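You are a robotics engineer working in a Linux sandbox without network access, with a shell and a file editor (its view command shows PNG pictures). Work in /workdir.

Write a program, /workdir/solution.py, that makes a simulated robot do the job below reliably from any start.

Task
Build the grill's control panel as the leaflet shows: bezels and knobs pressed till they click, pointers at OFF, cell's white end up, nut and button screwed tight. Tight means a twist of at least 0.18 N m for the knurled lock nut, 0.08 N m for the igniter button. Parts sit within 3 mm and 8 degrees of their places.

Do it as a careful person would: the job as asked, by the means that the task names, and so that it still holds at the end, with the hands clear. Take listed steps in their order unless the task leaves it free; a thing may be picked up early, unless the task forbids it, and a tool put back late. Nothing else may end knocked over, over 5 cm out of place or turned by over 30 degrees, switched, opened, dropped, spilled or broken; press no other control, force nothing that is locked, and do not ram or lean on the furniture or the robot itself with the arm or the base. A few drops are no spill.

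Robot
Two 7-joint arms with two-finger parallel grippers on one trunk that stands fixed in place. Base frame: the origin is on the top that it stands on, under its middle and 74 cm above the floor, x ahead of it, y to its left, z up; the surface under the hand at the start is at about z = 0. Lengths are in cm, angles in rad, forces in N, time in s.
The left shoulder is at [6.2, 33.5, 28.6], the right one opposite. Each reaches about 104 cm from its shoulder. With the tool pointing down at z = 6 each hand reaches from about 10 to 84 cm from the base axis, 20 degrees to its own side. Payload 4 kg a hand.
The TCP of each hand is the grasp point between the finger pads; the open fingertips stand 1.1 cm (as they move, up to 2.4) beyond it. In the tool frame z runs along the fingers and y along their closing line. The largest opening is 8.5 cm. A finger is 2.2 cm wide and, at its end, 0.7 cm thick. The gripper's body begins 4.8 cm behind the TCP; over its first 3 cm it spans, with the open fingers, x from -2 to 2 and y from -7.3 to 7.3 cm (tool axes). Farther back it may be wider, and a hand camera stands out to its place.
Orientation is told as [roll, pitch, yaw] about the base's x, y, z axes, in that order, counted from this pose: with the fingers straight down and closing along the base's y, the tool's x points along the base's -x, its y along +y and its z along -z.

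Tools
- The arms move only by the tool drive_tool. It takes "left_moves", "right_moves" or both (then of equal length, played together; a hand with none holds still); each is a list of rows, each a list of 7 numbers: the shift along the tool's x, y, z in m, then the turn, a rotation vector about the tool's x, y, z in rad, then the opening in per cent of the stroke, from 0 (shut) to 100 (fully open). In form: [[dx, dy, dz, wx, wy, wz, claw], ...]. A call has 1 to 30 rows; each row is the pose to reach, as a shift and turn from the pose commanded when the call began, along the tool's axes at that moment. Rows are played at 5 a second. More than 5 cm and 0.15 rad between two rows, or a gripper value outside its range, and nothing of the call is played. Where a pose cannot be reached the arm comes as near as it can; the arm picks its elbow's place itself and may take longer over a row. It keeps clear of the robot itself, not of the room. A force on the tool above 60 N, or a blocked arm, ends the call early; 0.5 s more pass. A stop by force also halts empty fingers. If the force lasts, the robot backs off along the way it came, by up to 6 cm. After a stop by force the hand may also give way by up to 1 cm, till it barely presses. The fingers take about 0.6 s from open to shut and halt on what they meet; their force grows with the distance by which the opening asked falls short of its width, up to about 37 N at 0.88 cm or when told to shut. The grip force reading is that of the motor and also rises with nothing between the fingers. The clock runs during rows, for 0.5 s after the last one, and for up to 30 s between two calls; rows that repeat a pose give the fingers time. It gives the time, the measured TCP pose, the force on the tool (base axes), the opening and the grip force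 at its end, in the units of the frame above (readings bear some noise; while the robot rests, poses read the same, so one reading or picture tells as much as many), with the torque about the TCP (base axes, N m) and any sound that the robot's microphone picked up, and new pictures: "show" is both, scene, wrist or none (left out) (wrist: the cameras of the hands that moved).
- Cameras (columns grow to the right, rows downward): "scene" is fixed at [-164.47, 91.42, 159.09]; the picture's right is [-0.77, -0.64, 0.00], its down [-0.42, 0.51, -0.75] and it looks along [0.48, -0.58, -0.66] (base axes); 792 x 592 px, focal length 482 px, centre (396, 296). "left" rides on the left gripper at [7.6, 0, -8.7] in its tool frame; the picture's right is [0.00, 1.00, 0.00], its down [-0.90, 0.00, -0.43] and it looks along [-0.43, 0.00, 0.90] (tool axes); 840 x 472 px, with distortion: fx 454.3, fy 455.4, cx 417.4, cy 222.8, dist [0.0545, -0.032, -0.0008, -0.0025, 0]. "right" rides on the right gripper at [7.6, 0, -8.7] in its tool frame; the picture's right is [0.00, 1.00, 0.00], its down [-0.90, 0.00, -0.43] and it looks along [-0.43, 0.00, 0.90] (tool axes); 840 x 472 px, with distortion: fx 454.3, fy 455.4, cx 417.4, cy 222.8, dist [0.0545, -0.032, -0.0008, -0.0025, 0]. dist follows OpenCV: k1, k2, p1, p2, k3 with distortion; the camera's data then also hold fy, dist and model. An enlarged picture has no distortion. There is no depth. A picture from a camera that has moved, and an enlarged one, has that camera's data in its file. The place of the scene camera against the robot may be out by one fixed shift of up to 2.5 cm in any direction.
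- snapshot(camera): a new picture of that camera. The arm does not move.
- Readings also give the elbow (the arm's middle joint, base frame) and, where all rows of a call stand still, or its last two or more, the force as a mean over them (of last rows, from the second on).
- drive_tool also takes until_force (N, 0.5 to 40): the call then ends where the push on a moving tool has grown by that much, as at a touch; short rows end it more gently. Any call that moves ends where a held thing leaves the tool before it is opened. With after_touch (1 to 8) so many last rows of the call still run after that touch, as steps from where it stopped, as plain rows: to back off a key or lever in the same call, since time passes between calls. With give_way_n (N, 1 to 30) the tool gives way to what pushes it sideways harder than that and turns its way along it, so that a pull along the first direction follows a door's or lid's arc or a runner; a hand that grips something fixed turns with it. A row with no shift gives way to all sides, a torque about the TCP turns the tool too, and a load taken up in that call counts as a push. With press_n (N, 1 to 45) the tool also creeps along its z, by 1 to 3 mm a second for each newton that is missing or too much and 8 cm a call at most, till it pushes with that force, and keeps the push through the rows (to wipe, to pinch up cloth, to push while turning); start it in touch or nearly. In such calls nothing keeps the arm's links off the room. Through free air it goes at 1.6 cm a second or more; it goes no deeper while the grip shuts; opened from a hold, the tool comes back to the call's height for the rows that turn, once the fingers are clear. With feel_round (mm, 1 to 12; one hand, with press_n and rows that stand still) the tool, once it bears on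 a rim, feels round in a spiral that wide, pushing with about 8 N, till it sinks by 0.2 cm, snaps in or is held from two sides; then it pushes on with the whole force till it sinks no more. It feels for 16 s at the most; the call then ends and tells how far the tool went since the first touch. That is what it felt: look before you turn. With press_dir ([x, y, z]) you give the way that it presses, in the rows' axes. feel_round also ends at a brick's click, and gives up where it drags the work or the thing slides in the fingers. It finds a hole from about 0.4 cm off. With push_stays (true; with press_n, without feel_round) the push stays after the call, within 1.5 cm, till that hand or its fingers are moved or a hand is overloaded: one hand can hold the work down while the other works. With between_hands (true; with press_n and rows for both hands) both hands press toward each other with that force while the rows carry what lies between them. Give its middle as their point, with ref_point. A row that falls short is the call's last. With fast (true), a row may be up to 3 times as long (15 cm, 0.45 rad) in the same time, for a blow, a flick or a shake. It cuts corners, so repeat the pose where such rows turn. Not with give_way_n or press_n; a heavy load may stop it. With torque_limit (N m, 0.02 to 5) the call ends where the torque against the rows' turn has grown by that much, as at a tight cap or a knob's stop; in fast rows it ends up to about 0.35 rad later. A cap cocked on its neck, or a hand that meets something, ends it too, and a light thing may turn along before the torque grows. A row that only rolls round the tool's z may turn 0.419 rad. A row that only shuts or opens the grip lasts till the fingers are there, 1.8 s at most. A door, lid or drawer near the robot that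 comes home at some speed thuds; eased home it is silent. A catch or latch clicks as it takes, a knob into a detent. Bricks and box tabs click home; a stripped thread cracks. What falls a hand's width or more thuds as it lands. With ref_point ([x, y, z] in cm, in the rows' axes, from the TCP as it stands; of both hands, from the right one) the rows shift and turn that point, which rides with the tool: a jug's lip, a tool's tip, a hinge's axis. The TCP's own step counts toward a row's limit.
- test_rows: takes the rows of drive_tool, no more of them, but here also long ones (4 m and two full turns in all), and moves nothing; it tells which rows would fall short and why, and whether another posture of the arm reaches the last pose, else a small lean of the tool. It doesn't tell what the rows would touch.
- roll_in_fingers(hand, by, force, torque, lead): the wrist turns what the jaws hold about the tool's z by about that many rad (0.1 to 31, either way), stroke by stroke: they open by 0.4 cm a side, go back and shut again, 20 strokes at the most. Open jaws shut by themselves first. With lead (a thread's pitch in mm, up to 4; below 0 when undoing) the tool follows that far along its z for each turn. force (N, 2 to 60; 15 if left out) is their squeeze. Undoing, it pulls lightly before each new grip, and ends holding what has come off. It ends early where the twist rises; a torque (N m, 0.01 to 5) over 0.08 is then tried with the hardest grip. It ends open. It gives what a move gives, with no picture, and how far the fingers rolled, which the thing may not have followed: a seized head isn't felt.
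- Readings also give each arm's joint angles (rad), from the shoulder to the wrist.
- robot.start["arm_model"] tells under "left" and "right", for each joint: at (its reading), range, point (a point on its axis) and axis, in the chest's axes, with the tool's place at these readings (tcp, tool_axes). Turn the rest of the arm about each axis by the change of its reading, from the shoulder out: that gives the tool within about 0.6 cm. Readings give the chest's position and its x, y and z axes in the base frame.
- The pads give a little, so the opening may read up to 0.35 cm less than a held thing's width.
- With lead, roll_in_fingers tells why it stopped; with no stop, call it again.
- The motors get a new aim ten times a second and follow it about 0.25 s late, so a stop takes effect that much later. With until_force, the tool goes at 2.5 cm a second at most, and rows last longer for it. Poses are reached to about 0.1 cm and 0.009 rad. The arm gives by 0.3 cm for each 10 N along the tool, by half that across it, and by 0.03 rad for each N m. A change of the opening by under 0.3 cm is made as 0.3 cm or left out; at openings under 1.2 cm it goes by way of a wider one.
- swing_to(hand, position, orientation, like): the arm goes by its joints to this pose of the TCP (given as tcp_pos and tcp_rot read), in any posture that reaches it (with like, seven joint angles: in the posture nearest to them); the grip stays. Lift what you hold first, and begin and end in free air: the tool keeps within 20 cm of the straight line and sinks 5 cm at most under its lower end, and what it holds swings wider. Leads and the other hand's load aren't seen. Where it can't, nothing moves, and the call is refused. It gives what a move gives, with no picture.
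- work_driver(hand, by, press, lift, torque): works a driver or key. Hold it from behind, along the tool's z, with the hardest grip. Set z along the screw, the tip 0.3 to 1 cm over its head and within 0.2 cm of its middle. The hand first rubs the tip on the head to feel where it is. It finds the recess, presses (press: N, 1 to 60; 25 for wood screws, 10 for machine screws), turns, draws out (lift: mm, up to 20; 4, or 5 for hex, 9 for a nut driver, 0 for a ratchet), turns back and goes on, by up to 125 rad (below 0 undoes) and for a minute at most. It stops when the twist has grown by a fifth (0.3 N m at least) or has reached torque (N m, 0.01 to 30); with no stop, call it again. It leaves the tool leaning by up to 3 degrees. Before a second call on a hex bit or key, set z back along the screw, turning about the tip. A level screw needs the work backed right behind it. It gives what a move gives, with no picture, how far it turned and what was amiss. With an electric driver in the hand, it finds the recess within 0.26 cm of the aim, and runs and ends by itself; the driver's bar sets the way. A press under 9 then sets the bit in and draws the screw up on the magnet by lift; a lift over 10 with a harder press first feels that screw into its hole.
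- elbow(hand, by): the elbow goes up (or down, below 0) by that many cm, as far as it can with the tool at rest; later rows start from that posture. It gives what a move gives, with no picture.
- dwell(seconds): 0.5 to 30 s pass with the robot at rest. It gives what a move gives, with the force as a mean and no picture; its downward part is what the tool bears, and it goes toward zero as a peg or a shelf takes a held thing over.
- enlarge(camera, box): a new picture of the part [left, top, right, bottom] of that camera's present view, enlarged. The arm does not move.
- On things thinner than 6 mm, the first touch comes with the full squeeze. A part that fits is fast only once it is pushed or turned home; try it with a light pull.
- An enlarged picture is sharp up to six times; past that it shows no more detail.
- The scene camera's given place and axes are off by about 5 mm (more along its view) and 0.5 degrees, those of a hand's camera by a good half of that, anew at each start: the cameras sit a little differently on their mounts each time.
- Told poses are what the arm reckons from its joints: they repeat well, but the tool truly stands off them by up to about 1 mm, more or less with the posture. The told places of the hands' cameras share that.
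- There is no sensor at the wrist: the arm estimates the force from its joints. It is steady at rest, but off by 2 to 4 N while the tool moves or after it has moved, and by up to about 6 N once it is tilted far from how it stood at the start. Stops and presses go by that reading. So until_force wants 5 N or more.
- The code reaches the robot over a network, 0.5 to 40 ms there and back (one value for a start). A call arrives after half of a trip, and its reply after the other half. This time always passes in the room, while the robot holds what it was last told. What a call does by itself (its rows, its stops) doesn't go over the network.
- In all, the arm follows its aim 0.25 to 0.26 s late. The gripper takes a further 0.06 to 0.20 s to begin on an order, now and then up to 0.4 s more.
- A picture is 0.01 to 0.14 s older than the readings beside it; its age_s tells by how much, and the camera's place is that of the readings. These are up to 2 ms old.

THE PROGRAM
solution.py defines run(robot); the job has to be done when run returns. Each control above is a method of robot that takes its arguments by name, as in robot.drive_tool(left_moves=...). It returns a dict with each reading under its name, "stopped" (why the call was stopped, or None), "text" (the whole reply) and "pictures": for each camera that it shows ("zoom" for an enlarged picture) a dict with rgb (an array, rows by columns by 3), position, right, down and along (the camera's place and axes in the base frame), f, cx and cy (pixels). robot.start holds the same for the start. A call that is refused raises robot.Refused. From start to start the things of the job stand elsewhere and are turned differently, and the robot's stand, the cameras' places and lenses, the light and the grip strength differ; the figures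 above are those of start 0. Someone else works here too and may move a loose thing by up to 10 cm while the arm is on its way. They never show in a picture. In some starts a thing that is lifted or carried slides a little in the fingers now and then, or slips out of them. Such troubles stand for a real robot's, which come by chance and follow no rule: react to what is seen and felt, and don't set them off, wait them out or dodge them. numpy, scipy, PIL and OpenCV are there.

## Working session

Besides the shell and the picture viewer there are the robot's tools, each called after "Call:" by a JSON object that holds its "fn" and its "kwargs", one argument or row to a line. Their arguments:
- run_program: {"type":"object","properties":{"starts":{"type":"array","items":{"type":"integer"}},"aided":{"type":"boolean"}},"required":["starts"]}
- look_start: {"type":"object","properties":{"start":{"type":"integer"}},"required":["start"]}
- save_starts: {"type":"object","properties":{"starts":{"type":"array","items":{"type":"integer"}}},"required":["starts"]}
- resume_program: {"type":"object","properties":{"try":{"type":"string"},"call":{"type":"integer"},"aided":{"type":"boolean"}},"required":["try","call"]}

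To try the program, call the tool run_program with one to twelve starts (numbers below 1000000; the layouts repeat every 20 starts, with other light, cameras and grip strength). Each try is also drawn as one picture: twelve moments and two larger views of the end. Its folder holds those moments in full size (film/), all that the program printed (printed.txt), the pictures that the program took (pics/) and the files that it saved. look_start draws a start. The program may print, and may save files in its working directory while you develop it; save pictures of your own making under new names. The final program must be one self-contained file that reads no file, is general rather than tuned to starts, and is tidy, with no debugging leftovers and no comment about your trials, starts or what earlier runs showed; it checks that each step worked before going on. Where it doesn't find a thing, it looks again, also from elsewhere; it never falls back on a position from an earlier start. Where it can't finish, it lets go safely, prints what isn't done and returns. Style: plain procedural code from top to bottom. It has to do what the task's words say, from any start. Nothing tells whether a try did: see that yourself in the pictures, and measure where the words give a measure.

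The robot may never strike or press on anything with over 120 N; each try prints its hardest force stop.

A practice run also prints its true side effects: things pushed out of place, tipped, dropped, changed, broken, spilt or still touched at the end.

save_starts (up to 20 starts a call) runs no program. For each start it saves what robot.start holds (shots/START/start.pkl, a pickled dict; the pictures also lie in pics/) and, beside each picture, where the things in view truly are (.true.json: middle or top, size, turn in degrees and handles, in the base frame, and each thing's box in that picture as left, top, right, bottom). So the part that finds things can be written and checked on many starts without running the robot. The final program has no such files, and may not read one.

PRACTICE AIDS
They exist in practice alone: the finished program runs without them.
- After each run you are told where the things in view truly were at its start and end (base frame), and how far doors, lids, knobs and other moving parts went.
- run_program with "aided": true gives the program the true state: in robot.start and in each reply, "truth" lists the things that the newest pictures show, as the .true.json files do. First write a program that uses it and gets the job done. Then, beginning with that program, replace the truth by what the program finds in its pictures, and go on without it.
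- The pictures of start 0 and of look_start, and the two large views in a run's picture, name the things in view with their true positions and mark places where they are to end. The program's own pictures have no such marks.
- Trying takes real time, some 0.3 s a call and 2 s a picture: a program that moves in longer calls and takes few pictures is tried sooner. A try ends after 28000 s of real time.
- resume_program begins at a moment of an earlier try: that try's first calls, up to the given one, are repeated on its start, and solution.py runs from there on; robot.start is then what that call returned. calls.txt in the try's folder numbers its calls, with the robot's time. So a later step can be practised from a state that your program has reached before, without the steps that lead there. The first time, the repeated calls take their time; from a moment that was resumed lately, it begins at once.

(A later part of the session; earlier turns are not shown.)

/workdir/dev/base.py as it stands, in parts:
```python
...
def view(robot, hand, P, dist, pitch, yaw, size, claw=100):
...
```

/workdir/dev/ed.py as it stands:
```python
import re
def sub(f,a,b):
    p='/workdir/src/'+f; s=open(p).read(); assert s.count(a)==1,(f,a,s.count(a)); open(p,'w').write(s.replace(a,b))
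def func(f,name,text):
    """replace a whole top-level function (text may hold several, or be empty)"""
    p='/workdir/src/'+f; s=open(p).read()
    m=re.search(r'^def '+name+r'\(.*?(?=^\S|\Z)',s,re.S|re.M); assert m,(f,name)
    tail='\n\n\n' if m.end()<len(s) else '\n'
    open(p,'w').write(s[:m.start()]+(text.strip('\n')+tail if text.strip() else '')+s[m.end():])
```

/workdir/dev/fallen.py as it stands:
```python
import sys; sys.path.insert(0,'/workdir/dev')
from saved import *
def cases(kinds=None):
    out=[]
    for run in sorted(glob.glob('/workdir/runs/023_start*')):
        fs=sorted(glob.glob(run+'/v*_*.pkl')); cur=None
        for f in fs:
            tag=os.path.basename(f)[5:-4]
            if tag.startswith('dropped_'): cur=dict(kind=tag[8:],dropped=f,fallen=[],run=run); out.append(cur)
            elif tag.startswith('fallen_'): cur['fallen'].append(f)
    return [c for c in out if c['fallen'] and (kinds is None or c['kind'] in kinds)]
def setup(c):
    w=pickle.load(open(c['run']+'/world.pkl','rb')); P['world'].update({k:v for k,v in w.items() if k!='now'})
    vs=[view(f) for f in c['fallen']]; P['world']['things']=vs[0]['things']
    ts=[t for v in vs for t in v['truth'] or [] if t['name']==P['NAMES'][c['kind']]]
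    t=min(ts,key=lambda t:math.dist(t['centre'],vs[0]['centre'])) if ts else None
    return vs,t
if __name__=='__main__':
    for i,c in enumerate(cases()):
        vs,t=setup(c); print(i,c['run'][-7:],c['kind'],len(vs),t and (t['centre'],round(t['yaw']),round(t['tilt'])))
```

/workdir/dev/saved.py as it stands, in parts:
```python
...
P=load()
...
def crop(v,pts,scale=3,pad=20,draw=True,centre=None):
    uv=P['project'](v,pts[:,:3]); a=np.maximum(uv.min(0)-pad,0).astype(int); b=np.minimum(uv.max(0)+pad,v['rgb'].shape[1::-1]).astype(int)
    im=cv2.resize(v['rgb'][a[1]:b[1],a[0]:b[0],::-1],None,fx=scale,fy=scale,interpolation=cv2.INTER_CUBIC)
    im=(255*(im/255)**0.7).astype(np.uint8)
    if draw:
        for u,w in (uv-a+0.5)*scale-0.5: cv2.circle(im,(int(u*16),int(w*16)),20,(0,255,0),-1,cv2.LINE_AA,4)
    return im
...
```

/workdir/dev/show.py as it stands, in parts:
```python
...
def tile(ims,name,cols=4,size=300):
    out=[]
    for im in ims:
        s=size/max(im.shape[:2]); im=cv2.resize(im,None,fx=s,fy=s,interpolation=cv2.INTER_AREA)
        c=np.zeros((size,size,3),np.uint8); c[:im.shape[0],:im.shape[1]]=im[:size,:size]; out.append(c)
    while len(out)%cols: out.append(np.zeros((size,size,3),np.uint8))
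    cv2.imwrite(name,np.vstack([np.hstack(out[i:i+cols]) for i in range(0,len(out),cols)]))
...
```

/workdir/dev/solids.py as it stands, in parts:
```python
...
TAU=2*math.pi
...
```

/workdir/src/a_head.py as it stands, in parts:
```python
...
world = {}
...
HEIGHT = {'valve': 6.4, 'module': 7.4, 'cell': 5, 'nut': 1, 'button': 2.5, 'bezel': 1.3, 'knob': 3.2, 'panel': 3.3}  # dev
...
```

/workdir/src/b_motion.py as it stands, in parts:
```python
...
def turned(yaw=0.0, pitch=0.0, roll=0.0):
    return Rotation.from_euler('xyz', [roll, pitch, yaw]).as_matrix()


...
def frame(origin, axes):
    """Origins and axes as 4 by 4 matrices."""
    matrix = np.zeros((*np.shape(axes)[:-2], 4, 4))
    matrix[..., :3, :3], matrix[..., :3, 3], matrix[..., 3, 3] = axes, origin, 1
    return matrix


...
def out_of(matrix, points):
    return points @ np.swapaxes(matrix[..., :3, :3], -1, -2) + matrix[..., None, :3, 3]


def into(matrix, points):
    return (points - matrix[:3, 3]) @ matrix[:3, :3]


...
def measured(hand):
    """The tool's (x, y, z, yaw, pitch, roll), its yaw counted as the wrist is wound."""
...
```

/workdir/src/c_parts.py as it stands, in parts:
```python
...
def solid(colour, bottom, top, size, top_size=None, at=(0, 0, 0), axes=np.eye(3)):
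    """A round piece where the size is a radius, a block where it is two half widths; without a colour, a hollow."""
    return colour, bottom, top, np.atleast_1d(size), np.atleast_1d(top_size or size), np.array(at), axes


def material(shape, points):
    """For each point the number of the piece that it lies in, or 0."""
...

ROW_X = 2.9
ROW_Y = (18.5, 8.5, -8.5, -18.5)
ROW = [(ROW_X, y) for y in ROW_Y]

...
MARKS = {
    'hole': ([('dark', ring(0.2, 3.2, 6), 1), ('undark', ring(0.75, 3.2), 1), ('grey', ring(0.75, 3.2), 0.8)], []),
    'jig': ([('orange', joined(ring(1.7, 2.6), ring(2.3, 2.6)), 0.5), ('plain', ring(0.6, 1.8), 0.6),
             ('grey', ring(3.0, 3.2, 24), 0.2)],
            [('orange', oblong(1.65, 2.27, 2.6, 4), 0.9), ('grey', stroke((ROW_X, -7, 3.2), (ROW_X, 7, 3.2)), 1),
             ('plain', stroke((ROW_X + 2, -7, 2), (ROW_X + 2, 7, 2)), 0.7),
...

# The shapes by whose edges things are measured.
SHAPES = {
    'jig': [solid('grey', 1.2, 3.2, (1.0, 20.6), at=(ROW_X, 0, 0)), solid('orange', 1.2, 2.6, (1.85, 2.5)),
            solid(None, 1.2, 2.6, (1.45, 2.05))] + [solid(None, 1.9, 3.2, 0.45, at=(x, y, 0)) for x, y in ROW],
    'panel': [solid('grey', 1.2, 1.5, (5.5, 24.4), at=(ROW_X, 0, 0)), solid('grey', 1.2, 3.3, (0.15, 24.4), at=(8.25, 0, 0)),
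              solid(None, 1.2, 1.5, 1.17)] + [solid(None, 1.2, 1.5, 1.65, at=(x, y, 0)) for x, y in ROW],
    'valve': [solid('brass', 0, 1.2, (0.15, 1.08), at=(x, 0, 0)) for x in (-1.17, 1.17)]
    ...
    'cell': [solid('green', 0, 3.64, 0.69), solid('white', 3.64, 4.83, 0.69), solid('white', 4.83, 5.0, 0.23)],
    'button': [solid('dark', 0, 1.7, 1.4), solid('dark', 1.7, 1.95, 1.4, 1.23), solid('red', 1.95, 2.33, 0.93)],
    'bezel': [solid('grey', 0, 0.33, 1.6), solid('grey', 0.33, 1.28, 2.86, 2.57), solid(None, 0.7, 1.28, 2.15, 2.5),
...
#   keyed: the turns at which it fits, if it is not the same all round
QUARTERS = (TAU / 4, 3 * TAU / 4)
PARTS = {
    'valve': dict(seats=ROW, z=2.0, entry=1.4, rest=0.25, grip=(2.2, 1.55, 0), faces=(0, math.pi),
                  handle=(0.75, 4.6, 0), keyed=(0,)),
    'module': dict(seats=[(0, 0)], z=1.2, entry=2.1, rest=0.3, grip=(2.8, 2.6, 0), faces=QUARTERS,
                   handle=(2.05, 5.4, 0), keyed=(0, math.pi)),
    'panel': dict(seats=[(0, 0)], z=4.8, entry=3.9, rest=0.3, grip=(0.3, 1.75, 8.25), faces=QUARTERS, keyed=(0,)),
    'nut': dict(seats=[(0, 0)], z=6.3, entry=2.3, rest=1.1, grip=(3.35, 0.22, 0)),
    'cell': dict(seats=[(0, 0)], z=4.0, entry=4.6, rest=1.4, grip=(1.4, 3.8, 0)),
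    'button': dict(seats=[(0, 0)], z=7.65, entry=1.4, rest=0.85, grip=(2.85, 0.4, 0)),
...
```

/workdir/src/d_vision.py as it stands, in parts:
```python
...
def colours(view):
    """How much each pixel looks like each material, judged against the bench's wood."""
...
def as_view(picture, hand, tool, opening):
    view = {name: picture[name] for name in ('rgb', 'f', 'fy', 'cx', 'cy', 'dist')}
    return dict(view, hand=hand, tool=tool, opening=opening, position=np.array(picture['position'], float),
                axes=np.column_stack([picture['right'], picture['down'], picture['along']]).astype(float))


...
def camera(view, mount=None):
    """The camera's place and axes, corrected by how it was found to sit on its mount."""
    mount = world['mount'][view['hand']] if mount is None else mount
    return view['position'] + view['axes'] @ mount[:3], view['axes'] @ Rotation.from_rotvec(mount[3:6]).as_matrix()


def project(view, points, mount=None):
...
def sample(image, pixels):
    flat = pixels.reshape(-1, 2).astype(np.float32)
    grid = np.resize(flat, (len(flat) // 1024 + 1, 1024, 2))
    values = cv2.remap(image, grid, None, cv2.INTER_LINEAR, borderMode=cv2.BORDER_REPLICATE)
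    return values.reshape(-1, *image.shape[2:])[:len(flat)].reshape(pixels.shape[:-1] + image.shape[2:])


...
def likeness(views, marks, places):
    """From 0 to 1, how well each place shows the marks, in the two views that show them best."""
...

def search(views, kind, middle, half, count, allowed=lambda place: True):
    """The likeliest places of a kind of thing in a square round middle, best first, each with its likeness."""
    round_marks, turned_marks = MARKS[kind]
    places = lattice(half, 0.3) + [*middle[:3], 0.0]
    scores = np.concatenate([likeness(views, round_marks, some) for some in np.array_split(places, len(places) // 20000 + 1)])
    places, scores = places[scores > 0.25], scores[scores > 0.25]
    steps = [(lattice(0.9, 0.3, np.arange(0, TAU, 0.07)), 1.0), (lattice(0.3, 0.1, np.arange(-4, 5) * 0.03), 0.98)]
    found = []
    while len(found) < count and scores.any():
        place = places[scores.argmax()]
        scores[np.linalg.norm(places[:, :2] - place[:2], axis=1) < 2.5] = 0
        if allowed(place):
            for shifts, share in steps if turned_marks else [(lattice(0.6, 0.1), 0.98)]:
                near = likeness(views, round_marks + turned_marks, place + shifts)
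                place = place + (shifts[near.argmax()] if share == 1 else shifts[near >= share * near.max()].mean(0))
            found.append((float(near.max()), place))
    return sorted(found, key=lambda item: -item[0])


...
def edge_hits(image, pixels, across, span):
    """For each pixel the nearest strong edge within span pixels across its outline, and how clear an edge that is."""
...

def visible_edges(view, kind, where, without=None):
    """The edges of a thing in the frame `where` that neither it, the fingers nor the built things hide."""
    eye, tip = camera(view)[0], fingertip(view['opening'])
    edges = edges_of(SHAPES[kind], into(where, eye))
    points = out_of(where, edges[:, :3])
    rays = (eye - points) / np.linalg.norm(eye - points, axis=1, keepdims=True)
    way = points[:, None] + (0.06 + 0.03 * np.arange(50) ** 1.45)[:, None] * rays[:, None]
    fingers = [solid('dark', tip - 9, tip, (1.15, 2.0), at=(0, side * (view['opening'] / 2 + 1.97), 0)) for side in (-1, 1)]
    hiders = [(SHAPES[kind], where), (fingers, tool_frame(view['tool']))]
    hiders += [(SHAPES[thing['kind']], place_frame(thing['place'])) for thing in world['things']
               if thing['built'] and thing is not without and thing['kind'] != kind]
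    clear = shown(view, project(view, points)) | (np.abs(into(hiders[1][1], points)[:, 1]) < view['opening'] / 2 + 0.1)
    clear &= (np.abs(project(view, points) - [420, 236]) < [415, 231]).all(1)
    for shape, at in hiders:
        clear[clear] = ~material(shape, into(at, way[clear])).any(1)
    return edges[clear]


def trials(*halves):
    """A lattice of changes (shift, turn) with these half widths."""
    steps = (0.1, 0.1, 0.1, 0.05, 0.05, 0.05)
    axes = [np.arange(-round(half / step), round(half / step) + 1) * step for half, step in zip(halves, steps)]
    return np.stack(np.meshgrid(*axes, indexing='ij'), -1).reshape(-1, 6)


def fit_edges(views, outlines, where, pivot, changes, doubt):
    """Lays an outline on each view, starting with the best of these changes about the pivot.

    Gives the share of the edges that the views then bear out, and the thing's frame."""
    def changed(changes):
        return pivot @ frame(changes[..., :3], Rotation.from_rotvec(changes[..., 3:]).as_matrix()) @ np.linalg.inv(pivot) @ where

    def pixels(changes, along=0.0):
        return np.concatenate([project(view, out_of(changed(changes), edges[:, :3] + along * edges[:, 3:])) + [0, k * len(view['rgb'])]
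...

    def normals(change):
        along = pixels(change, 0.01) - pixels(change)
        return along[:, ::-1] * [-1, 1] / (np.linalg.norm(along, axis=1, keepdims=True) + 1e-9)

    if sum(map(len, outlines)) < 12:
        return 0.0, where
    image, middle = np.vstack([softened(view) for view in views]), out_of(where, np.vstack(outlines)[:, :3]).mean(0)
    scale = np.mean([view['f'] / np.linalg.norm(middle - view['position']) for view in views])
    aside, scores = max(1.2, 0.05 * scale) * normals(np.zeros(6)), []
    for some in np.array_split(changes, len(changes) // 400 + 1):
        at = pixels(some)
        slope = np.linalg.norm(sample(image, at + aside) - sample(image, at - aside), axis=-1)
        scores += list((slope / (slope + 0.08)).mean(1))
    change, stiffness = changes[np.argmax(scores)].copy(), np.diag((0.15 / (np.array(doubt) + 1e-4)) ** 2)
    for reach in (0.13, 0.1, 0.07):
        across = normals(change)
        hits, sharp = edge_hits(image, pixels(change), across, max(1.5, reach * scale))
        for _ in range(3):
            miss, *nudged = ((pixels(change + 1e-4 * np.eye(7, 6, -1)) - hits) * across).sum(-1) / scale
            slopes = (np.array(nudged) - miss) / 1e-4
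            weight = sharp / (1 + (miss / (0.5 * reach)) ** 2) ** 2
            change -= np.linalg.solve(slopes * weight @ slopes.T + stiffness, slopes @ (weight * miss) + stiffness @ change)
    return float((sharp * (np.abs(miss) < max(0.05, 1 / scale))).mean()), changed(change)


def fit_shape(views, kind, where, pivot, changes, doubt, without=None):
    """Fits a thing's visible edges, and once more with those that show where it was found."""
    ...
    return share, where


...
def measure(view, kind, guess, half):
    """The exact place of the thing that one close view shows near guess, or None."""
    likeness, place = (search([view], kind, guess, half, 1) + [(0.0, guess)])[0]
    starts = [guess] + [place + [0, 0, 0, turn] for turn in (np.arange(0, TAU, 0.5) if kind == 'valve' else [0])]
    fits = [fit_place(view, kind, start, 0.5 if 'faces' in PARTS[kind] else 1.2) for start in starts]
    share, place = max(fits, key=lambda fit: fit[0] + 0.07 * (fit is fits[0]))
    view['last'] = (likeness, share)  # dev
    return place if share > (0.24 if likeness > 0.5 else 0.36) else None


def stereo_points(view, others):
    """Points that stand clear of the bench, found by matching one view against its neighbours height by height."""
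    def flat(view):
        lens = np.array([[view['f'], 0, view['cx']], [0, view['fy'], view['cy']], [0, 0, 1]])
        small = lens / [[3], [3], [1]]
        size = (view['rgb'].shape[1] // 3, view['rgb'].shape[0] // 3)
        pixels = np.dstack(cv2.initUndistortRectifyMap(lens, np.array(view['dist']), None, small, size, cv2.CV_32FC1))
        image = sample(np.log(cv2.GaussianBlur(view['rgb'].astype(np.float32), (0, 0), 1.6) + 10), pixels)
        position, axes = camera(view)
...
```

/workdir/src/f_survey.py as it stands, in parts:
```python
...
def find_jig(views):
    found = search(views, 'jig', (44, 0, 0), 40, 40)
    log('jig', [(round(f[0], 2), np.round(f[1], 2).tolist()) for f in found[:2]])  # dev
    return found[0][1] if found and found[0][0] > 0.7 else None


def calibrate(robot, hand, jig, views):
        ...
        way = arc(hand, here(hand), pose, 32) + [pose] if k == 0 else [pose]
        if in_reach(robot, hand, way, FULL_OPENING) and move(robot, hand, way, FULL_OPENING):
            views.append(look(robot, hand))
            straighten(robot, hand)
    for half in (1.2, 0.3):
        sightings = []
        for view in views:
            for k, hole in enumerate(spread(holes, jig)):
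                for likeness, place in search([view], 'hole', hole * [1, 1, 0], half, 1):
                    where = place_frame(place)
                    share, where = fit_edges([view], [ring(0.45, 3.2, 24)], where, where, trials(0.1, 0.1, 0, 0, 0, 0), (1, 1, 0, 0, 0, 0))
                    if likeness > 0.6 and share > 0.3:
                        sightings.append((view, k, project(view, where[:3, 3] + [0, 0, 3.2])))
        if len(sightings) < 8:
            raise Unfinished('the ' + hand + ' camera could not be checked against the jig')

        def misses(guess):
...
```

```bash
cd /workdir && cat > /tmp/e.py <<'EOF'
import sys; sys.path.insert(0,'/workdir/dev')
from ed import *
D='d_vision.py'
sub(D,"aside, scores = max(1.2, 0.05 * scale) * normals(np.zeros(6)), []","aside, scores = max(1.2, 0.05 * coarse * scale) * normals(np.zeros(6)), []")
sub(D,"def fit_edges(views, outlines, where, pivot, changes, doubt):","def fit_edges(views, outlines, where, pivot, changes, doubt, coarse=1):")
sub(D,"hits, sharp = edge_hits(image, pixels(change), across, max(1.5, reach * scale))","hits, sharp = edge_hits(image, pixels(change), across, max(1.5, reach * scale))")
sub(D,"for reach in (0.13, 0.1, 0.07):","for reach in (0.13 * coarse ** 0.5, 0.1 * coarse ** 0.25, 0.07):")
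EOF
python3 /tmp/e.py; cat > dev/t_fallen.py <<'EOF'
import sys,time; sys.path.insert(0,'/workdir/dev')
from fallen import *
exec(open('/workdir/dev/fit_try.py').read(),P)
rng=np.random.default_rng(0); ims=[]
sel=[int(a) for a in sys.argv[2:]]
for i,c in enumerate(cases()):
    if sel and i not in sel: continue
    vs,t=setup(c); kind=c['kind']
    if len(vs)<2: continue
    vs=vs[-2:]
    t0=time.time()
    spot=np.array(t['centre'])+rng.uniform(-1,1,3)*[.5,.5,.4]
    share,where=P['fit_fallen'](vs,kind,spot)
    mid=P['out_of'](where,np.array([[{'valve':1.2}.get(kind,0),0,P['HEIGHT'][kind]/2]]))[0]
    print(i,kind,f'share {share:.2f} err',np.round(mid-t['centre'],2),'tilt',round(math.degrees(math.acos(np.clip(where[2,2],-1,1)))),round(t['tilt']),f'{time.time()-t0:.0f}s',flush=True)
    for v in vs[-1:]:
        e=P['visible_edges'](v,kind,where)
        if len(e): im=crop(v,P['out_of'](where,e[:,:3]),2,25); cv2.putText(im,str(i),(2,24),0,.9,(255,255,0),2); ims.append(im)
tile(ims,sys.argv[1],8,200)
EOF
cat > dev/fit_try.py <<'EOF'
def fit_fallen(views, kind, spot):
    spins = np.arange(4) * TAU / 4 if 'faces' in PARTS[kind] else [0]
    lies = [turned(0, TAU / 4) @ turned(spin) for spin in spins]
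    turns = [turned(yaw) @ lie for yaw in np.arange(14) * TAU / 14 for lie in lies]
    turns += [turned(yaw, tilt) for tilt in (0, math.pi) for yaw in (np.arange(14) * TAU / 14 if 'faces' in PARTS[kind] else [0])]
    middle = np.array([{'valve': 1.2}.get(kind, 0), 0, HEIGHT[kind] / 2])
    pivot, fits = frame(spot, np.eye(3)), []
    for turn in turns:
        where = frame(spot - turn @ middle, turn)
        fits.append(fit_edges(views, [visible_edges(view, kind, where) for view in views], where, pivot,
                              3 * trials(0.3, 0.3, 0.2, 0, 0, 0.05), (2, 2, 2, 0.2, 0.2, 0.5), 3))
    fits = sorted(fits, key=lambda fit: -fit[0])[:6]
    fits = [fit_shape(views, kind, where, frame(where[:3, 3] + where[:3, :3] @ middle, np.eye(3)), 2 * trials(0.1, 0.1, 0.1, 0.1, 0.1, 0.1)[::3] / 1, (2, 2, 2, 0.5, 0.5, 0.5)) for _, where in fits]
    return max(fits, key=lambda fit: fit[0])
EOF
(python3 dev/t_fallen.py /tmp/f1.png $(seq 0 2 53) > /tmp/f1.txt &  python3 dev/t_fallen.py /tmp/f2.png $(seq 1 2 53) > /tmp/f2.txt; wait); sort -n /tmp/f1.txt /tmp/f2.txt
```

```text
0 valve share 0.45 err [-0.04  0.02 -0.21] tilt 96 90 5s
1 valve share 0.47 err [ 0.1  -0.01  0.09] tilt 84 90 5s
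2 valve share 0.57 err [-0.06 -0.   -0.09] tilt 108 106 5s
3 valve share 0.46 err [0.09 0.02 0.03] tilt 90 90 5s
4 module share 0.79 err [-0.02  0.11  0.04] tilt 91 90 3s
5 nut share 0.84 err [-0.09  0.07  0.03] tilt 2 180 1s
6 cell share 0.74 err [-0.03  0.1   0.03] tilt 90 90 1s
7 button share 0.63 err [-0.06  0.06 -0.16] tilt 180 180 1s
8 valve share 0.47 err [ 0.93  0.22 -1.09] tilt 94 90 4s
9 valve share 0.42 err [-0.01 -0.06 -0.06] tilt 90 90 5s
11 valve share 0.52 err [-0.02 -0.04  0.  ] tilt 0 0 5s
12 module share 0.74 err [-0.07  0.03  0.08] tilt 90 90 3s
13 cell share 0.83 err [ 0.   -0.09 -0.02] tilt 90 90 1s
14 button share 0.79 err [ 0.03 -0.07 -0.9 ] tilt 180 0 1s
15 bezel share 0.46 err [ 0.11 -0.05 -0.01] tilt 14 14 1s
16 bezel share 0.51 err [-0.05 -0.02 -0.08] tilt 12 14 1s
17 valve share 0.43 err [ 0.03  0.1  -0.08] tilt 91 90 5s
18 valve share 0.48 err [-0.01  0.03 -0.03] tilt 89 90 5s
19 valve share 0.40 err [-0.5  -0.49 -0.75] tilt 165 90 5s
20 valve share 0.48 err [ 0.01 -0.05  0.01] tilt 91 90 5s
22 nut share 0.68 err [ 0.03  0.01 -0.09] tilt 3 0 1s
23 cell share 0.60 err [ 0.08 -0.01 -0.06] tilt 90 90 1s
24 button share 0.41 err [-0.16  0.15 -0.7 ] tilt 174 127 1s
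25 valve share 0.42 err [-0.05  0.01 -0.06] tilt 87 90 5s
26 valve share 0.36 err [-0.12 -0.   -0.44] tilt 93 92 5s
27 valve share 0.49 err [-0.03 -0.05 -0.03] tilt 83 84 5s
28 valve share 0.61 err [-0.03  0.02 -0.04] tilt 91 90 5s
29 module share 0.73 err [-0.    0.    0.03] tilt 79 79 3s
30 nut share 0.75 err [ 0.03 -0.04 -0.04] tilt 3 4 1s
31 bezel share 0.50 err [0.03 0.02 0.1 ] tilt 15 4 1s
32 bezel share 0.49 err [ 0.02  0.02 -0.09] tilt 4 0 1s
33 bezel share 0.51 err [-0.    0.02 -0.06] tilt 4 0 1s
34 bezel share 0.53 err [-0.01 -0.   -0.15] tilt 5 0 1s
35 knob share 0.49 err [-0.15  0.02 -0.08] tilt 5 24 1s
37 knob share 0.64 err [0.03 0.   0.01] tilt 3 4 1s
38 knob share 0.63 err [ 0.   -0.02 -0.06] tilt 1 0 1s
39 valve share 0.58 err [ 0.06 -0.07  0.1 ] tilt 91 90 5s
40 valve share 0.53 err [0.05 0.02 0.  ] tilt 1 0 5s
41 valve share 0.44 err [ 0.02 -0.04 -0.  ] tilt 78 77 5s
42 valve share 0.45 err [-0.03  0.08  0.  ] tilt 90 90 5s
43 module share 0.39 err [ 0.41 -0.42 -0.17] tilt 97 68 3s
44 nut share 0.63 err [-0.06  0.01 -0.22] tilt 173 0 1s
45 cell share 0.75 err [0.04 0.   0.07] tilt 62 63 1s
46 bezel share 0.48 err [ 0.05  0.04 -0.  ] tilt 4 0 1s
47 bezel share 0.54 err [-0.03  0.07  0.05] tilt 19 22 1s
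48 bezel share 0.51 err [0.04 0.12 0.27] tilt 13 4 1s
49 bezel share 0.53 err [ 0.04 -0.03  0.04] tilt 7 0 1s
50 knob share 0.56 err [ 0.02 -0.04  0.04] tilt 97 96 1s
51 knob share 0.68 err [-0.08 -0.05 -0.11] tilt 1 0 1s
52 knob share 0.69 err [0.03 0.04 0.02] tilt 175 180 1s
53 knob share 0.71 err [-0.12 -0.03  0.08] tilt 176 180 1s
```

```bash
cd /workdir && sed -i 's/tile(ims,sys.argv\[1\],8,200)/tile(ims,sys.argv[1],5,290)/' dev/t_fallen.py && python3 dev/t_fallen.py /tmp/f1.png 0 1 8 9 19 25 26 14 24 43 35 48 31 41 17 > /dev/null
```

```text
(no output)
```

View /tmp/f1.png

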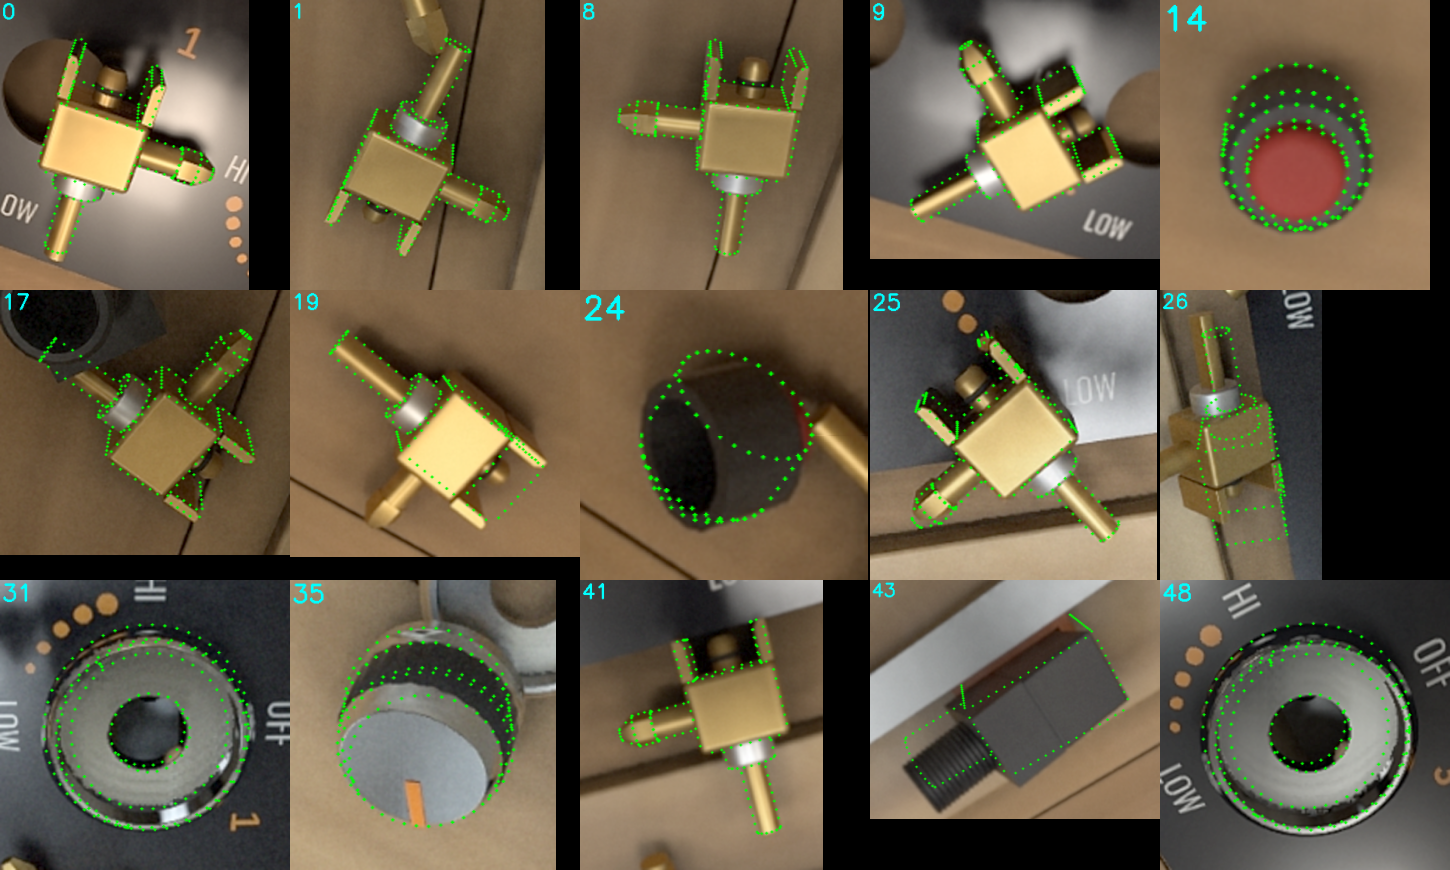

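```bash
cd /workdir && cat > dev/fit_try.py <<'EOF'
SHAPES['button'] = [solid('grey', 0, 1.7, 1.4), solid('grey', 1.7, 1.95, 1.4, 1.23), solid('red', 1.95, 2.33, 0.93), solid(None, 0, 1.5, 1.12)]
def inside(kind):
    points = np.moveaxis(np.mgrid[-3:4:0.35, -2.8:3:0.35, 0.15:7.5:0.35], 0, -1).reshape(-1, 3)
    return points[material(SHAPES[kind], points) > 0]

def rightly_coloured(view, kind, where):
    shape, eye = SHAPES[kind], into(where, camera(view)[0])
    points = inside(kind)
    rays = (eye - points) / np.linalg.norm(eye - points, axis=1, keepdims=True)
    passed = material(shape, points[:, None] + np.linspace(7, 0, 36)[:, None] * rays[:, None])
    pieces, pixels = passed[np.arange(len(points)), (passed > 0).argmax(1)], project(view, out_of(where, points))
    return np.mean([sample(colours(view)[shape[piece - 1][0]], pixels[pieces == piece]).mean() / 255 for piece in set(pieces)])

def fit_fallen(views, kind, spot):
    spins = np.arange(4) * TAU / 4 if 'faces' in PARTS[kind] else [0]
    turns = [turned(yaw, tilt) @ turned(spin) for tilt in np.arange(9) * TAU / 16 for spin in spins for yaw in np.arange(14) * TAU / 14
             if abs(math.sin(tilt)) > 0.8 or not spin]
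    middle = inside(kind).mean(0)
    pivot, fits = frame(spot, np.eye(3)), []
    for turn in turns:
        where = frame(spot - turn @ middle, turn)
        fits.append(fit_edges(views, [visible_edges(view, kind, where) for view in views], where, pivot,
                              3 * trials(0.3, 0.3, 0.2, 0, 0, 0.05), (2, 2, 2, 0.2, 0.2, 0.5), 3))
    for count in (12, 4):
        fits = sorted(fits, key=lambda fit: -fit[0] * (0.3 + np.mean([rightly_coloured(view, kind, fit[1]) for view in views])))[:count]
        fits = [fit_shape(views, kind, where, frame(where[:3, 3] + where[:3, :3] @ middle, np.eye(3)), 2 * trials(0.1, 0.1, 0.1, 0.05, 0.05, 0.05), (2, 2, 2, 0.5, 0.5, 0.5)) for _, where in fits]
    best = max(fits, key=lambda fit: fit[0] * (0.3 + np.mean([rightly_coloured(view, kind, fit[1]) for view in views])))
    world['col'] = np.mean([rightly_coloured(view, kind, best[1]) for view in views])
    return best
EOF
sed -i "s/f'share {share:.2f} err'/f'share {share:.2f} col {P[\"world\"][\"col\"]:.2f} err'/" dev/t_fallen.py
python3 - <<'EOF'
s=open('/workdir/dev/t_fallen.py').read()
s=s.replace("    spot=np.array(t['centre'])+rng","    spot=np.array(t['centre'])+rng")
open('/workdir/dev/t_fallen.py','w').write(s)
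EOF
(python3 dev/t_fallen.py /tmp/f1.png $(seq 0 2 53) > /tmp/f1.txt &  python3 dev/t_fallen.py /tmp/f2.png $(seq 1 2 53) > /tmp/f2.txt; wait); sort -n /tmp/f1.txt /tmp/f2.txt
```

```text
0 valve share 0.58 col 0.86 err [ 0.   -0.01  0.04] tilt 90 90 17s
1 valve share 0.47 col 0.96 err [ 0.1  -0.01  0.1 ] tilt 85 90 18s
2 valve share 0.57 col 0.85 err [-0.06 -0.   -0.07] tilt 108 106 17s
3 valve share 0.49 col 0.97 err [0.09 0.   0.01] tilt 90 90 17s
4 module share 0.80 col 0.93 err [-0.02  0.11  0.04] tilt 91 90 12s
5 nut share 0.84 col 0.94 err [-0.09  0.07  0.04] tilt 3 180 4s
6 cell share 0.76 col 0.95 err [-0.03  0.1   0.03] tilt 91 90 4s
7 button share 0.70 col 0.83 err [-0.05  0.05 -0.13] tilt 180 180 5s
8 valve share 0.51 col 0.97 err [-0.03 -0.04 -0.03] tilt 91 90 17s
9 valve share 0.42 col 0.92 err [-0.01 -0.06 -0.05] tilt 90 90 17s
11 valve share 0.52 col 0.84 err [-0.02 -0.04  0.  ] tilt 0 0 16s
12 module share 0.72 col 0.95 err [-0.07  0.02  0.07] tilt 90 90 11s
13 cell share 0.83 col 0.96 err [ 0.   -0.09 -0.01] tilt 90 90 3s
14 button share 0.76 col 0.70 err [ 0.03 -0.05 -0.14] tilt 1 0 5s
15 bezel share 0.44 col 0.84 err [ 0.04 -0.03 -0.1 ] tilt 18 14 7s
16 bezel share 0.48 col 0.88 err [-0.16 -0.04 -0.65] tilt 167 14 7s
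17 valve share 0.44 col 0.85 err [ 0.01  0.08 -0.14] tilt 91 90 17s
18 valve share 0.45 col 0.87 err [0.18 0.11 0.33] tilt 81 90 18s
19 valve share 0.39 col 0.90 err [ 0.1  -0.02  0.12] tilt 90 90 17s
20 valve share 0.44 col 0.96 err [ 0.05 -0.01  0.06] tilt 84 90 17s
22 nut share 0.71 col 0.92 err [ 0.02  0.01 -0.1 ] tilt 3 0 3s
23 cell share 0.61 col 0.99 err [ 0.09 -0.01 -0.05] tilt 89 90 4s
24 button share 0.68 col 0.67 err [ 0.04 -0.03 -0.04] tilt 127 127 5s
25 valve share 0.42 col 0.91 err [-0.04  0.01 -0.1 ] tilt 91 90 16s
26 valve share 0.41 col 0.85 err [ 1.22 -0.13 -2.03] tilt 91 92 16s
27 valve share 0.37 col 0.82 err [-0.89 -0.02 -1.09] tilt 178 84 16s
28 valve share 0.61 col 0.94 err [-0.03  0.02 -0.04] tilt 91 90 16s
29 module share 0.74 col 0.90 err [-0.    0.    0.03] tilt 79 79 11s
30 nut share 0.76 col 0.96 err [ 0.03 -0.04 -0.04] tilt 3 4 4s
31 bezel share 0.52 col 0.97 err [ 0.02 -0.06 -0.1 ] tilt 16 4 7s
32 bezel share 0.48 col 0.92 err [-0.    0.02 -0.59] tilt 176 0 7s
33 bezel share 0.47 col 0.92 err [-0.    0.04 -0.58] tilt 178 0 7s
34 bezel share 0.47 col 0.93 err [-0.05  0.02 -0.73] tilt 175 0 7s
35 knob share 0.68 col 0.77 err [-0.05 -0.01 -0.01] tilt 24 24 7s
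37 knob share 0.66 col 0.94 err [0.03 0.   0.01] tilt 3 4 7s
38 knob share 0.69 col 0.60 err [ 0.02 -0.02 -0.05] tilt 1 0 7s
39 valve share 0.58 col 0.97 err [ 0.06 -0.07  0.08] tilt 91 90 17s
40 valve share 0.30 col 0.61 err [-0.48  0.19 -1.55] tilt 157 0 18s
41 valve share 0.45 col 0.98 err [ 0.03 -0.05 -0.01] tilt 78 77 18s
42 valve share 0.44 col 0.95 err [-0.03  0.08  0.01] tilt 89 90 18s
43 module share 0.67 col 0.89 err [ 0.06 -0.    0.09] tilt 69 68 12s
44 nut share 0.65 col 0.93 err [-0.01 -0.01 -0.07] tilt 179 0 4s
45 cell share 0.76 col 0.95 err [ 0.04 -0.    0.07] tilt 62 63 4s
46 bezel share 0.49 col 0.92 err [ 0.02  0.04 -0.55] tilt 177 0 7s
47 bezel share 0.48 col 0.83 err [-0.22  0.06 -0.51] tilt 158 22 7s
48 bezel share 0.52 col 0.97 err [0.02 0.04 0.05] tilt 11 4 7s
49 bezel share 0.45 col 0.91 err [ 0.02  0.   -0.48] tilt 177 0 7s
50 knob share 0.56 col 0.87 err [ 0.02 -0.04  0.03] tilt 96 96 7s
51 knob share 0.69 col 0.61 err [-0.08 -0.04 -0.11] tilt 1 0 7s
52 knob share 0.70 col 0.98 err [ 0.01  0.05 -0.01] tilt 174 180 7s
53 knob share 0.68 col 0.91 err [-0.12 -0.02  0.08] tilt 175 180 7s
```

```bash
cd /workdir && cat runs/02[123]_start*/log.txt | grep -o "heard.*" | sed 's/[0-9.]\+/N/g' | sort | uniq -c | sort -rn | head; grep -c "NOT SEEN" runs/02[12]_start*/log.txt | tr '\n' ' '; echo; cat runs/02[12]_start*/log.txt | grep -B1 -A1 "^\[[0-9]*\] heard" | grep -A1 "heard" | grep -v heard | grep -v '^--' | awk '{print $2,$3,$4}' | sed 's/\[.*//; s/ -\?[0-9]\.[0-9]*$//' | sort | uniq -c | sort -rn | head; grep -h "seated" runs/02[12]_start*/log.txt | awk '{print $3, $4}' | sort | awk '{k=$1; if(!(k in m)){m[k]=$2; s[k]=""}; n[k]++; if(n[k]<=4) s[k]=s[k]" "$2} END{for(k in m) print k, n[k], s[k]}'
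```

```text
     88 heard: snap
     31 heard: thud
      1 heard: thud, thud
runs/021_start1/log.txt:0 runs/021_start14/log.txt:0 runs/021_start17/log.txt:0 runs/021_start2/log.txt:0 runs/021_start3/log.txt:0 runs/021_start5/log.txt:0 runs/021_start8/log.txt:0 runs/021_start9/log.txt:0 runs/022_start34/log.txt:0 runs/022_start37/log.txt:0 runs/022_start45/log.txt:0 runs/022_start47/log.txt:0 runs/022_start49/log.txt:0 runs/022_start50/log.txt:0 runs/022_start51/log.txt:0 
     46 press top 30
     29 press 22 
      7 press top 38
      6 press 14 
nut 11  0.636 0.676 0.725 0.757
cell 11  0.62 0.645 0.682 0.684
bezel 44  0.351 0.36 0.366 0.383
panel 11  0.615 0.626 0.728 0.768
module 11  0.715 0.792 0.798 0.805
knob 45  0.447 0.49 0.49 0.5
valve 50  0.509 0.518 0.523 0.525
button 11  0.471 0.533 0.542 0.545
```

```bash
cd /workdir && cat > /tmp/e.py <<'EOF'
import sys; sys.path.insert(0,'/workdir/dev')
from ed import *
C,D,E,F,G='c_parts.py','d_vision.py','e_room.py','f_survey.py','g_work.py'
sub(C,"""    'button': [solid('dark', 0, 1.7, 1.4), solid('dark', 1.7, 1.95, 1.4, 1.23), solid('red', 1.95, 2.33, 0.93)],""",
"""    'button': [solid('grey', 0, 1.7, 1.4), solid('grey', 1.7, 1.95, 1.4, 1.23), solid('red', 1.95, 2.33, 0.93),
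               solid(None, 0, 1.5, 1.12)],""")
sub(C,"""
# The shapes by whose edges things are measured.""","""
# However a part has fallen, it shows a patch of this colour and radius.
PATCHES = {'valve': ('brass', 0.8), 'module': ('grey', 1.1), 'nut': ('grey', 1.38), 'cell': ('green', 0.35),
           'button': ('grey', 1.1), 'bezel': ('grey', 2.0), 'knob': ('grey', 1.3)}

# The shapes by whose edges things are measured.""")
sub(C,"grip=(1.4, 3.8, 0)),","grip=(1.4, 3.8, 0), handle=(1.4, 3.0, 0)),")
sub(C,"""

ROW_X = 2.9""","""

def filling(shape):
    \"\"\"Points that fill the shape of a small part.\"\"\"
    points = np.moveaxis(np.mgrid[-3:4:0.35, -2.8:3:0.35, 0.15:7.5:0.35], 0, -1).reshape(-1, 3)
    return points[material(shape, points) > 0]


ROW_X = 2.9""")
sub(D,'''def search(views, kind, middle, half, count, allowed=lambda place: True):
    """The likeliest places of a kind of thing in a square round middle, best first, each with its likeness."""
    round_marks, turned_marks = MARKS[kind]
''','''def search(views, marks, middle, half, count, allowed=lambda place: True):
    """The likeliest places of a thing with these marks in a square round middle, best first, each with its likeness."""
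    round_marks, turned_marks = marks
''')
sub(D,"search([view], kind, guess, half, 1)","search([view], MARKS[kind], guess, half, 1)")
sub(F,"search(views, 'jig', ","search(views, MARKS['jig'], ")
sub(F,"search([view], 'hole', ","search([view], MARKS['hole'], ")
sub(F,"search(views, kind, middle,","search(views, MARKS[kind], middle,")
sub(D,'''def stereo_points(''','''def rightly_coloured(view, shape, points, where):
    """How far the pieces of a shape, filled by these points, show their own colours."""
    eye = into(where, camera(view)[0])
    rays = (eye - points) / np.linalg.norm(eye - points, axis=1, keepdims=True)
    passed = material(shape, points[:, None] + np.linspace(7, 0, 36)[:, None] * rays[:, None])
    pieces, pixels = passed[np.arange(len(points)), (passed > 0).argmax(1)], project(view, out_of(where, points))
    return np.mean([sample(colours(view)[shape[piece - 1][0]], pixels[pieces == piece]).mean() / 255 for piece in set(pieces)])


def fit_fallen(views, kind, place):
    """A score and the frame for a part that rests on this place in any way, if it is there."""
    def rated(fit):
        return fit[0] * (0.2 + 0.8 * np.mean([rightly_coloured(view, SHAPES[kind], points, fit[1]) for view in views])), fit[1]

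    points, fits = filling(SHAPES[kind]), []
    middle, spins = points.mean(0), np.arange(4 if 'faces' in PARTS[kind] else 1) * TAU / 4
    for tilt, spin, yaw in itertools.product(np.arange(2 if kind in FLAT else 9) * TAU / 16, spins, np.arange(14) * TAU / 14):
        if not spin or math.sin(tilt) > 0.8:
            axes = turned(yaw, tilt) @ turned(spin)
            pivot = frame(place[:3] + [0, 0, 0.15 - ((points - middle) @ axes[2]).min()], np.eye(3))
            where = pivot @ frame(-axes @ middle, axes)
            fits.append(fit_edges(views, [visible_edges(view, kind, where) for view in views], where, pivot,
                                  3 * trials(0.4, 0.4, 0.2, 0, 0, 0.05 * (len(spins) > 1)), (2, 2, 2, 0.2, 0.2, 0.5), 3))
    fits = sorted(fits, key=lambda fit: -fit[0])[:40]
    for count in (12, 4):
        fits = [fit_shape(views, kind, where, where @ frame(middle, np.eye(3)), 2 * trials(0.1, 0.1, 0.1, 0.05, 0.05, 0.05),
                          (2, 2, 2, 0.5, 0.5, 0.5)) for _, where in sorted(map(rated, fits), key=lambda fit: -fit[0])[:count]]
    return max(map(rated, fits), key=lambda fit: fit[0])


def stereo_points(''')
sub(C,"""QUARTERS = (TAU / 4, 3 * TAU / 4)
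""","""QUARTERS = (TAU / 4, 3 * TAU / 4)
FLAT = ('nut', 'bezel')
""")
EOF
python3 /tmp/e.py; cat > dev/t_fallen.py <<'EOF'
import sys,time; sys.path.insert(0,'/workdir/dev')
from fallen import *
rng=np.random.default_rng(0); ims=[]
sel=[int(a) for a in sys.argv[3:]]; mode=sys.argv[2]
for i,c in enumerate(cases()):
    if sel and i not in sel: continue
    vs,t=setup(c); kind=c['kind']
    if len(vs)<3: continue
    d=view(c['dropped'])
    vs={'close':vs[-2:],'far':[vs[0],d],'mix':[vs[0],d,vs[-1]]}[mode]
    vs=[v for v in vs if P['shown'](v,P['project'](v,P['spread'](P['ring'](2,0,6),[*t['centre'],0]))).all()]
    if len(vs)<2: continue
    t0=time.time(); col,r=P['PATCHES'][kind]; found=[]
    z=t['centre'][2]; sup=min((0,1.4,3,6.3),key=lambda s:abs(z-{'nut':.5,'bezel':.7,'cell':.8}.get(kind,1.4)-s-(1.8 if t['tilt']<20 and kind=='valve' else 0)))
    sp=P['search'](vs,([(col,P['ring'](r,1.1),1)],[]),[*t['centre'][:2],sup],3,3)
    if not sp: print(i,kind,'no patch'); continue
    like,spot=min(sp,key=lambda s:math.dist(s[1][:2],t['centre'][:2]))
    share,where=P['fit_fallen'](vs,kind,spot)
    mid=P['out_of'](where,np.array([[{'valve':1.2}.get(kind,0),0,P['HEIGHT'][kind]/2]]))[0]
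    tilt=round(math.degrees(math.acos(np.clip(where[2,2],-1,1)))); err=mid-t['centre']
    base=np.linalg.norm(vs[0]['position']-vs[1]['position'])
    print(i,kind,f'base {base:.0f} like {like:.2f} sup {sup} score {share:.2f} err',np.round(err,1),'tilt',tilt,round(t['tilt']),f'{time.time()-t0:.0f}s','BAD' if np.abs(err).max()>0.45 or (abs(tilt-t['tilt'])>15 and kind!='nut') else '',flush=True)
    for v in vs[-1:]:
        e=P['visible_edges'](v,kind,where)
        if len(e): im=crop(v,P['out_of'](where,e[:,:3]),2,25); cv2.putText(im,str(i),(2,24),0,.9,(255,255,0),2); ims.append(im)
tile(ims,sys.argv[1],5,290)
EOF
(python3 dev/t_fallen.py /tmp/f1.png close > /tmp/f1.txt &  python3 dev/t_fallen.py /tmp/f2.png far > /tmp/f2.txt; wait); grep -c . /tmp/f1.txt /tmp/f2.txt; grep "BAD\|no patch" /tmp/f1.txt; echo; cat /tmp/f2.txt
```

```text
Still running in the background as job /tmp/bash_jobs.1000/f13b385b3ea5 (pid 7632).
```

```bash
cat /tmp/bash_jobs.1000/f13b385b3ea5/stdout /tmp/bash_jobs.1000/f13b385b3ea5/stderr | cut -c1-110; awk '{print $2,$10}' /tmp/f1.txt | sort | awk '{s[$1]=s[$1]" "$2} END{for(k in s) print k,s[k]}'
```

```text
/tmp/f1.txt:50
/tmp/f2.txt:34
26 valve base 11 like 1.00 sup 1.4 score 0.28 err [0.9 0.  0.4] tilt 95 92 15s BAD
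37 knob base 11 like 1.00 sup 6.3 score 0.45 err [0.1 0.2 0.8] tilt 167 4 5s BAD
41 valve base 11 like 0.47 sup 0 score 0.26 err [ 0.3 -0.9  0.9] tilt 72 77 16s BAD
43 module base 11 like 0.83 sup 3 score 0.40 err [ 0.5 -0.5 -0.1] tilt 96 68 12s BAD
48 bezel base 11 like 1.00 sup 6.3 score 0.17 err [-1.3 -0.2 -0.7] tilt 13 4 3s BAD
51 knob base 11 like 1.00 sup 0 score 0.46 err [-0.2 -0.1 -1. ] tilt 171 0 6s BAD

1 valve base 11 like 0.72 sup 0 score 0.37 err [ 0.2 -0.2  0.2] tilt 87 90 33s 
3 valve base 17 like 0.78 sup 0 score 0.44 err [ 0.1  0.  -0.3] tilt 95 90 46s 
4 module base 5 like 1.00 sup 0 score 0.79 err [-0.1  0.1 -0.2] tilt 92 90 20s 
6 cell base 11 like 1.00 sup 0 score 0.75 err [-0.   0.   0.1] tilt 92 90 7s 
7 button base 12 like 1.00 sup 0 score 0.77 err [-0.1  0.  -0. ] tilt 179 180 6s 
8 valve base 12 like 1.00 sup 0 score 0.40 err [ 0.1 -0.1  0.1] tilt 86 90 29s 
12 module base 16 like 1.00 sup 0 score 0.78 err [-0.1  0.1 -0.2] tilt 91 90 18s 
13 cell base 18 like 1.00 sup 6.3 score 0.76 err [ 0.1 -0.1  0.1] tilt 92 90 8s 
14 button base 7 like 0.29 sup 0 score 0.58 err [ 0.  -0.1  0. ] tilt 2 0 9s 
15 bezel base 16 like 1.00 sup 6.3 score 0.47 err [ 0.1 -0.  -0.1] tilt 9 14 5s 
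17 valve base 13 like 0.82 sup 0 score 0.39 err [ 0.   0.  -0.1] tilt 93 90 23s 
19 valve base 9 like 1.00 sup 0 score 0.40 err [-0.1 -0.1  0.1] tilt 96 90 24s 
22 nut base 13 like 1.00 sup 0 score 0.76 err [-0.   0.1  0.2] tilt 10 0 2s 
23 cell base 15 like 1.00 sup 0 score 0.72 err [0.1 0.  0. ] tilt 90 90 4s 
24 button base 14 like 0.85 sup 0 score 0.46 err [ 0.1 -0.1  0.1] tilt 126 127 6s 
25 valve base 20 like 0.45 sup 1.4 score 0.46 err [ 0.1 -0.1 -0.2] tilt 91 90 30s 
27 valve base 16 like 0.50 sup 0 score 0.51 err [ 0.  -0.  -0.1] tilt 82 84 35s 
29 module base 16 like 1.00 sup 3 score 0.70 err [ 0.  0. -0.] tilt 79 79 21s 
30 nut base 7 like 1.00 sup 6.3 score 0.83 err [ 0.1 -0.1 -0.1] tilt 4 4 4s 
31 bezel base 7 like 1.00 sup 6.3 score 0.59 err [ 0. -0. -0.] tilt 13 4 7s 
33 bezel base 13 like 1.00 sup 0 score 0.60 err [ 0.  -0.   0.3] tilt 8 0 7s 
35 knob base 18 like 0.97 sup 1.4 score 0.60 err [-0.1  0.   0.1] tilt 24 24 12s 
37 knob base 18 like 1.00 sup 6.3 score 0.61 err [ 0.  0. -0.] tilt 3 4 9s 
40 valve base 15 like 0.58 sup 3 score 0.41 err [0.1 0.  0. ] tilt 0 0 23s 
41 valve base 14 like 1.00 sup 0 score 0.46 err [-0.1 -0.  -0.1] tilt 77 77 17s 
42 valve base 21 like 1.00 sup 0 score 0.40 err [-0.2 -0.  -0.2] tilt 91 90 17s 
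43 module base 6 like 1.00 sup 3 score 0.64 err [ 0.1  0.  -0.2] tilt 70 68 11s 
44 nut base 10 like 1.00 sup 0 score 0.73 err [ 0.  -0.  -0.1] tilt 6 0 1s 
45 cell base 12 like 1.00 sup 6.3 score 0.69 err [ 0.  0. -0.] tilt 62 63 3s 
46 bezel base 7 like 1.00 sup 0 score 0.57 err [0.1 0.1 0. ] tilt 6 0 2s 
47 bezel base 6 like 1.00 sup 0 score 0.56 err [-0.   0.1 -0.4] tilt 11 22 2s 
48 bezel base 4 like 1.00 sup 6.3 score 0.24 err [-2.6 -2.   0.9] tilt 40 4 2s BAD
50 knob base 21 like 0.80 sup 1.4 score 0.45 err [ 0.  0. -0.] tilt 97 96 5s 
52 knob base 14 like 1.00 sup 0 score 0.61 err [-0.1 -0.1  0.2] tilt 174 180 4s 
nut  0.57 0.67 0.72
cell  0.69 0.71 0.73 0.80
bezel  0.17 0.37 0.38 0.39 0.39 0.39 0.40 0.41 0.42 0.50
module  0.40 0.68 0.71 0.75
knob  0.45 0.46 0.47 0.50 0.59 0.63 0.68
valve  0.26 0.28 0.33 0.37 0.38 0.38 0.43 0.43 0.46 0.46 0.47 0.47 0.50 0.50 0.51 0.51 0.51 0.56 0.58
button  0.49 0.57 0.59
```

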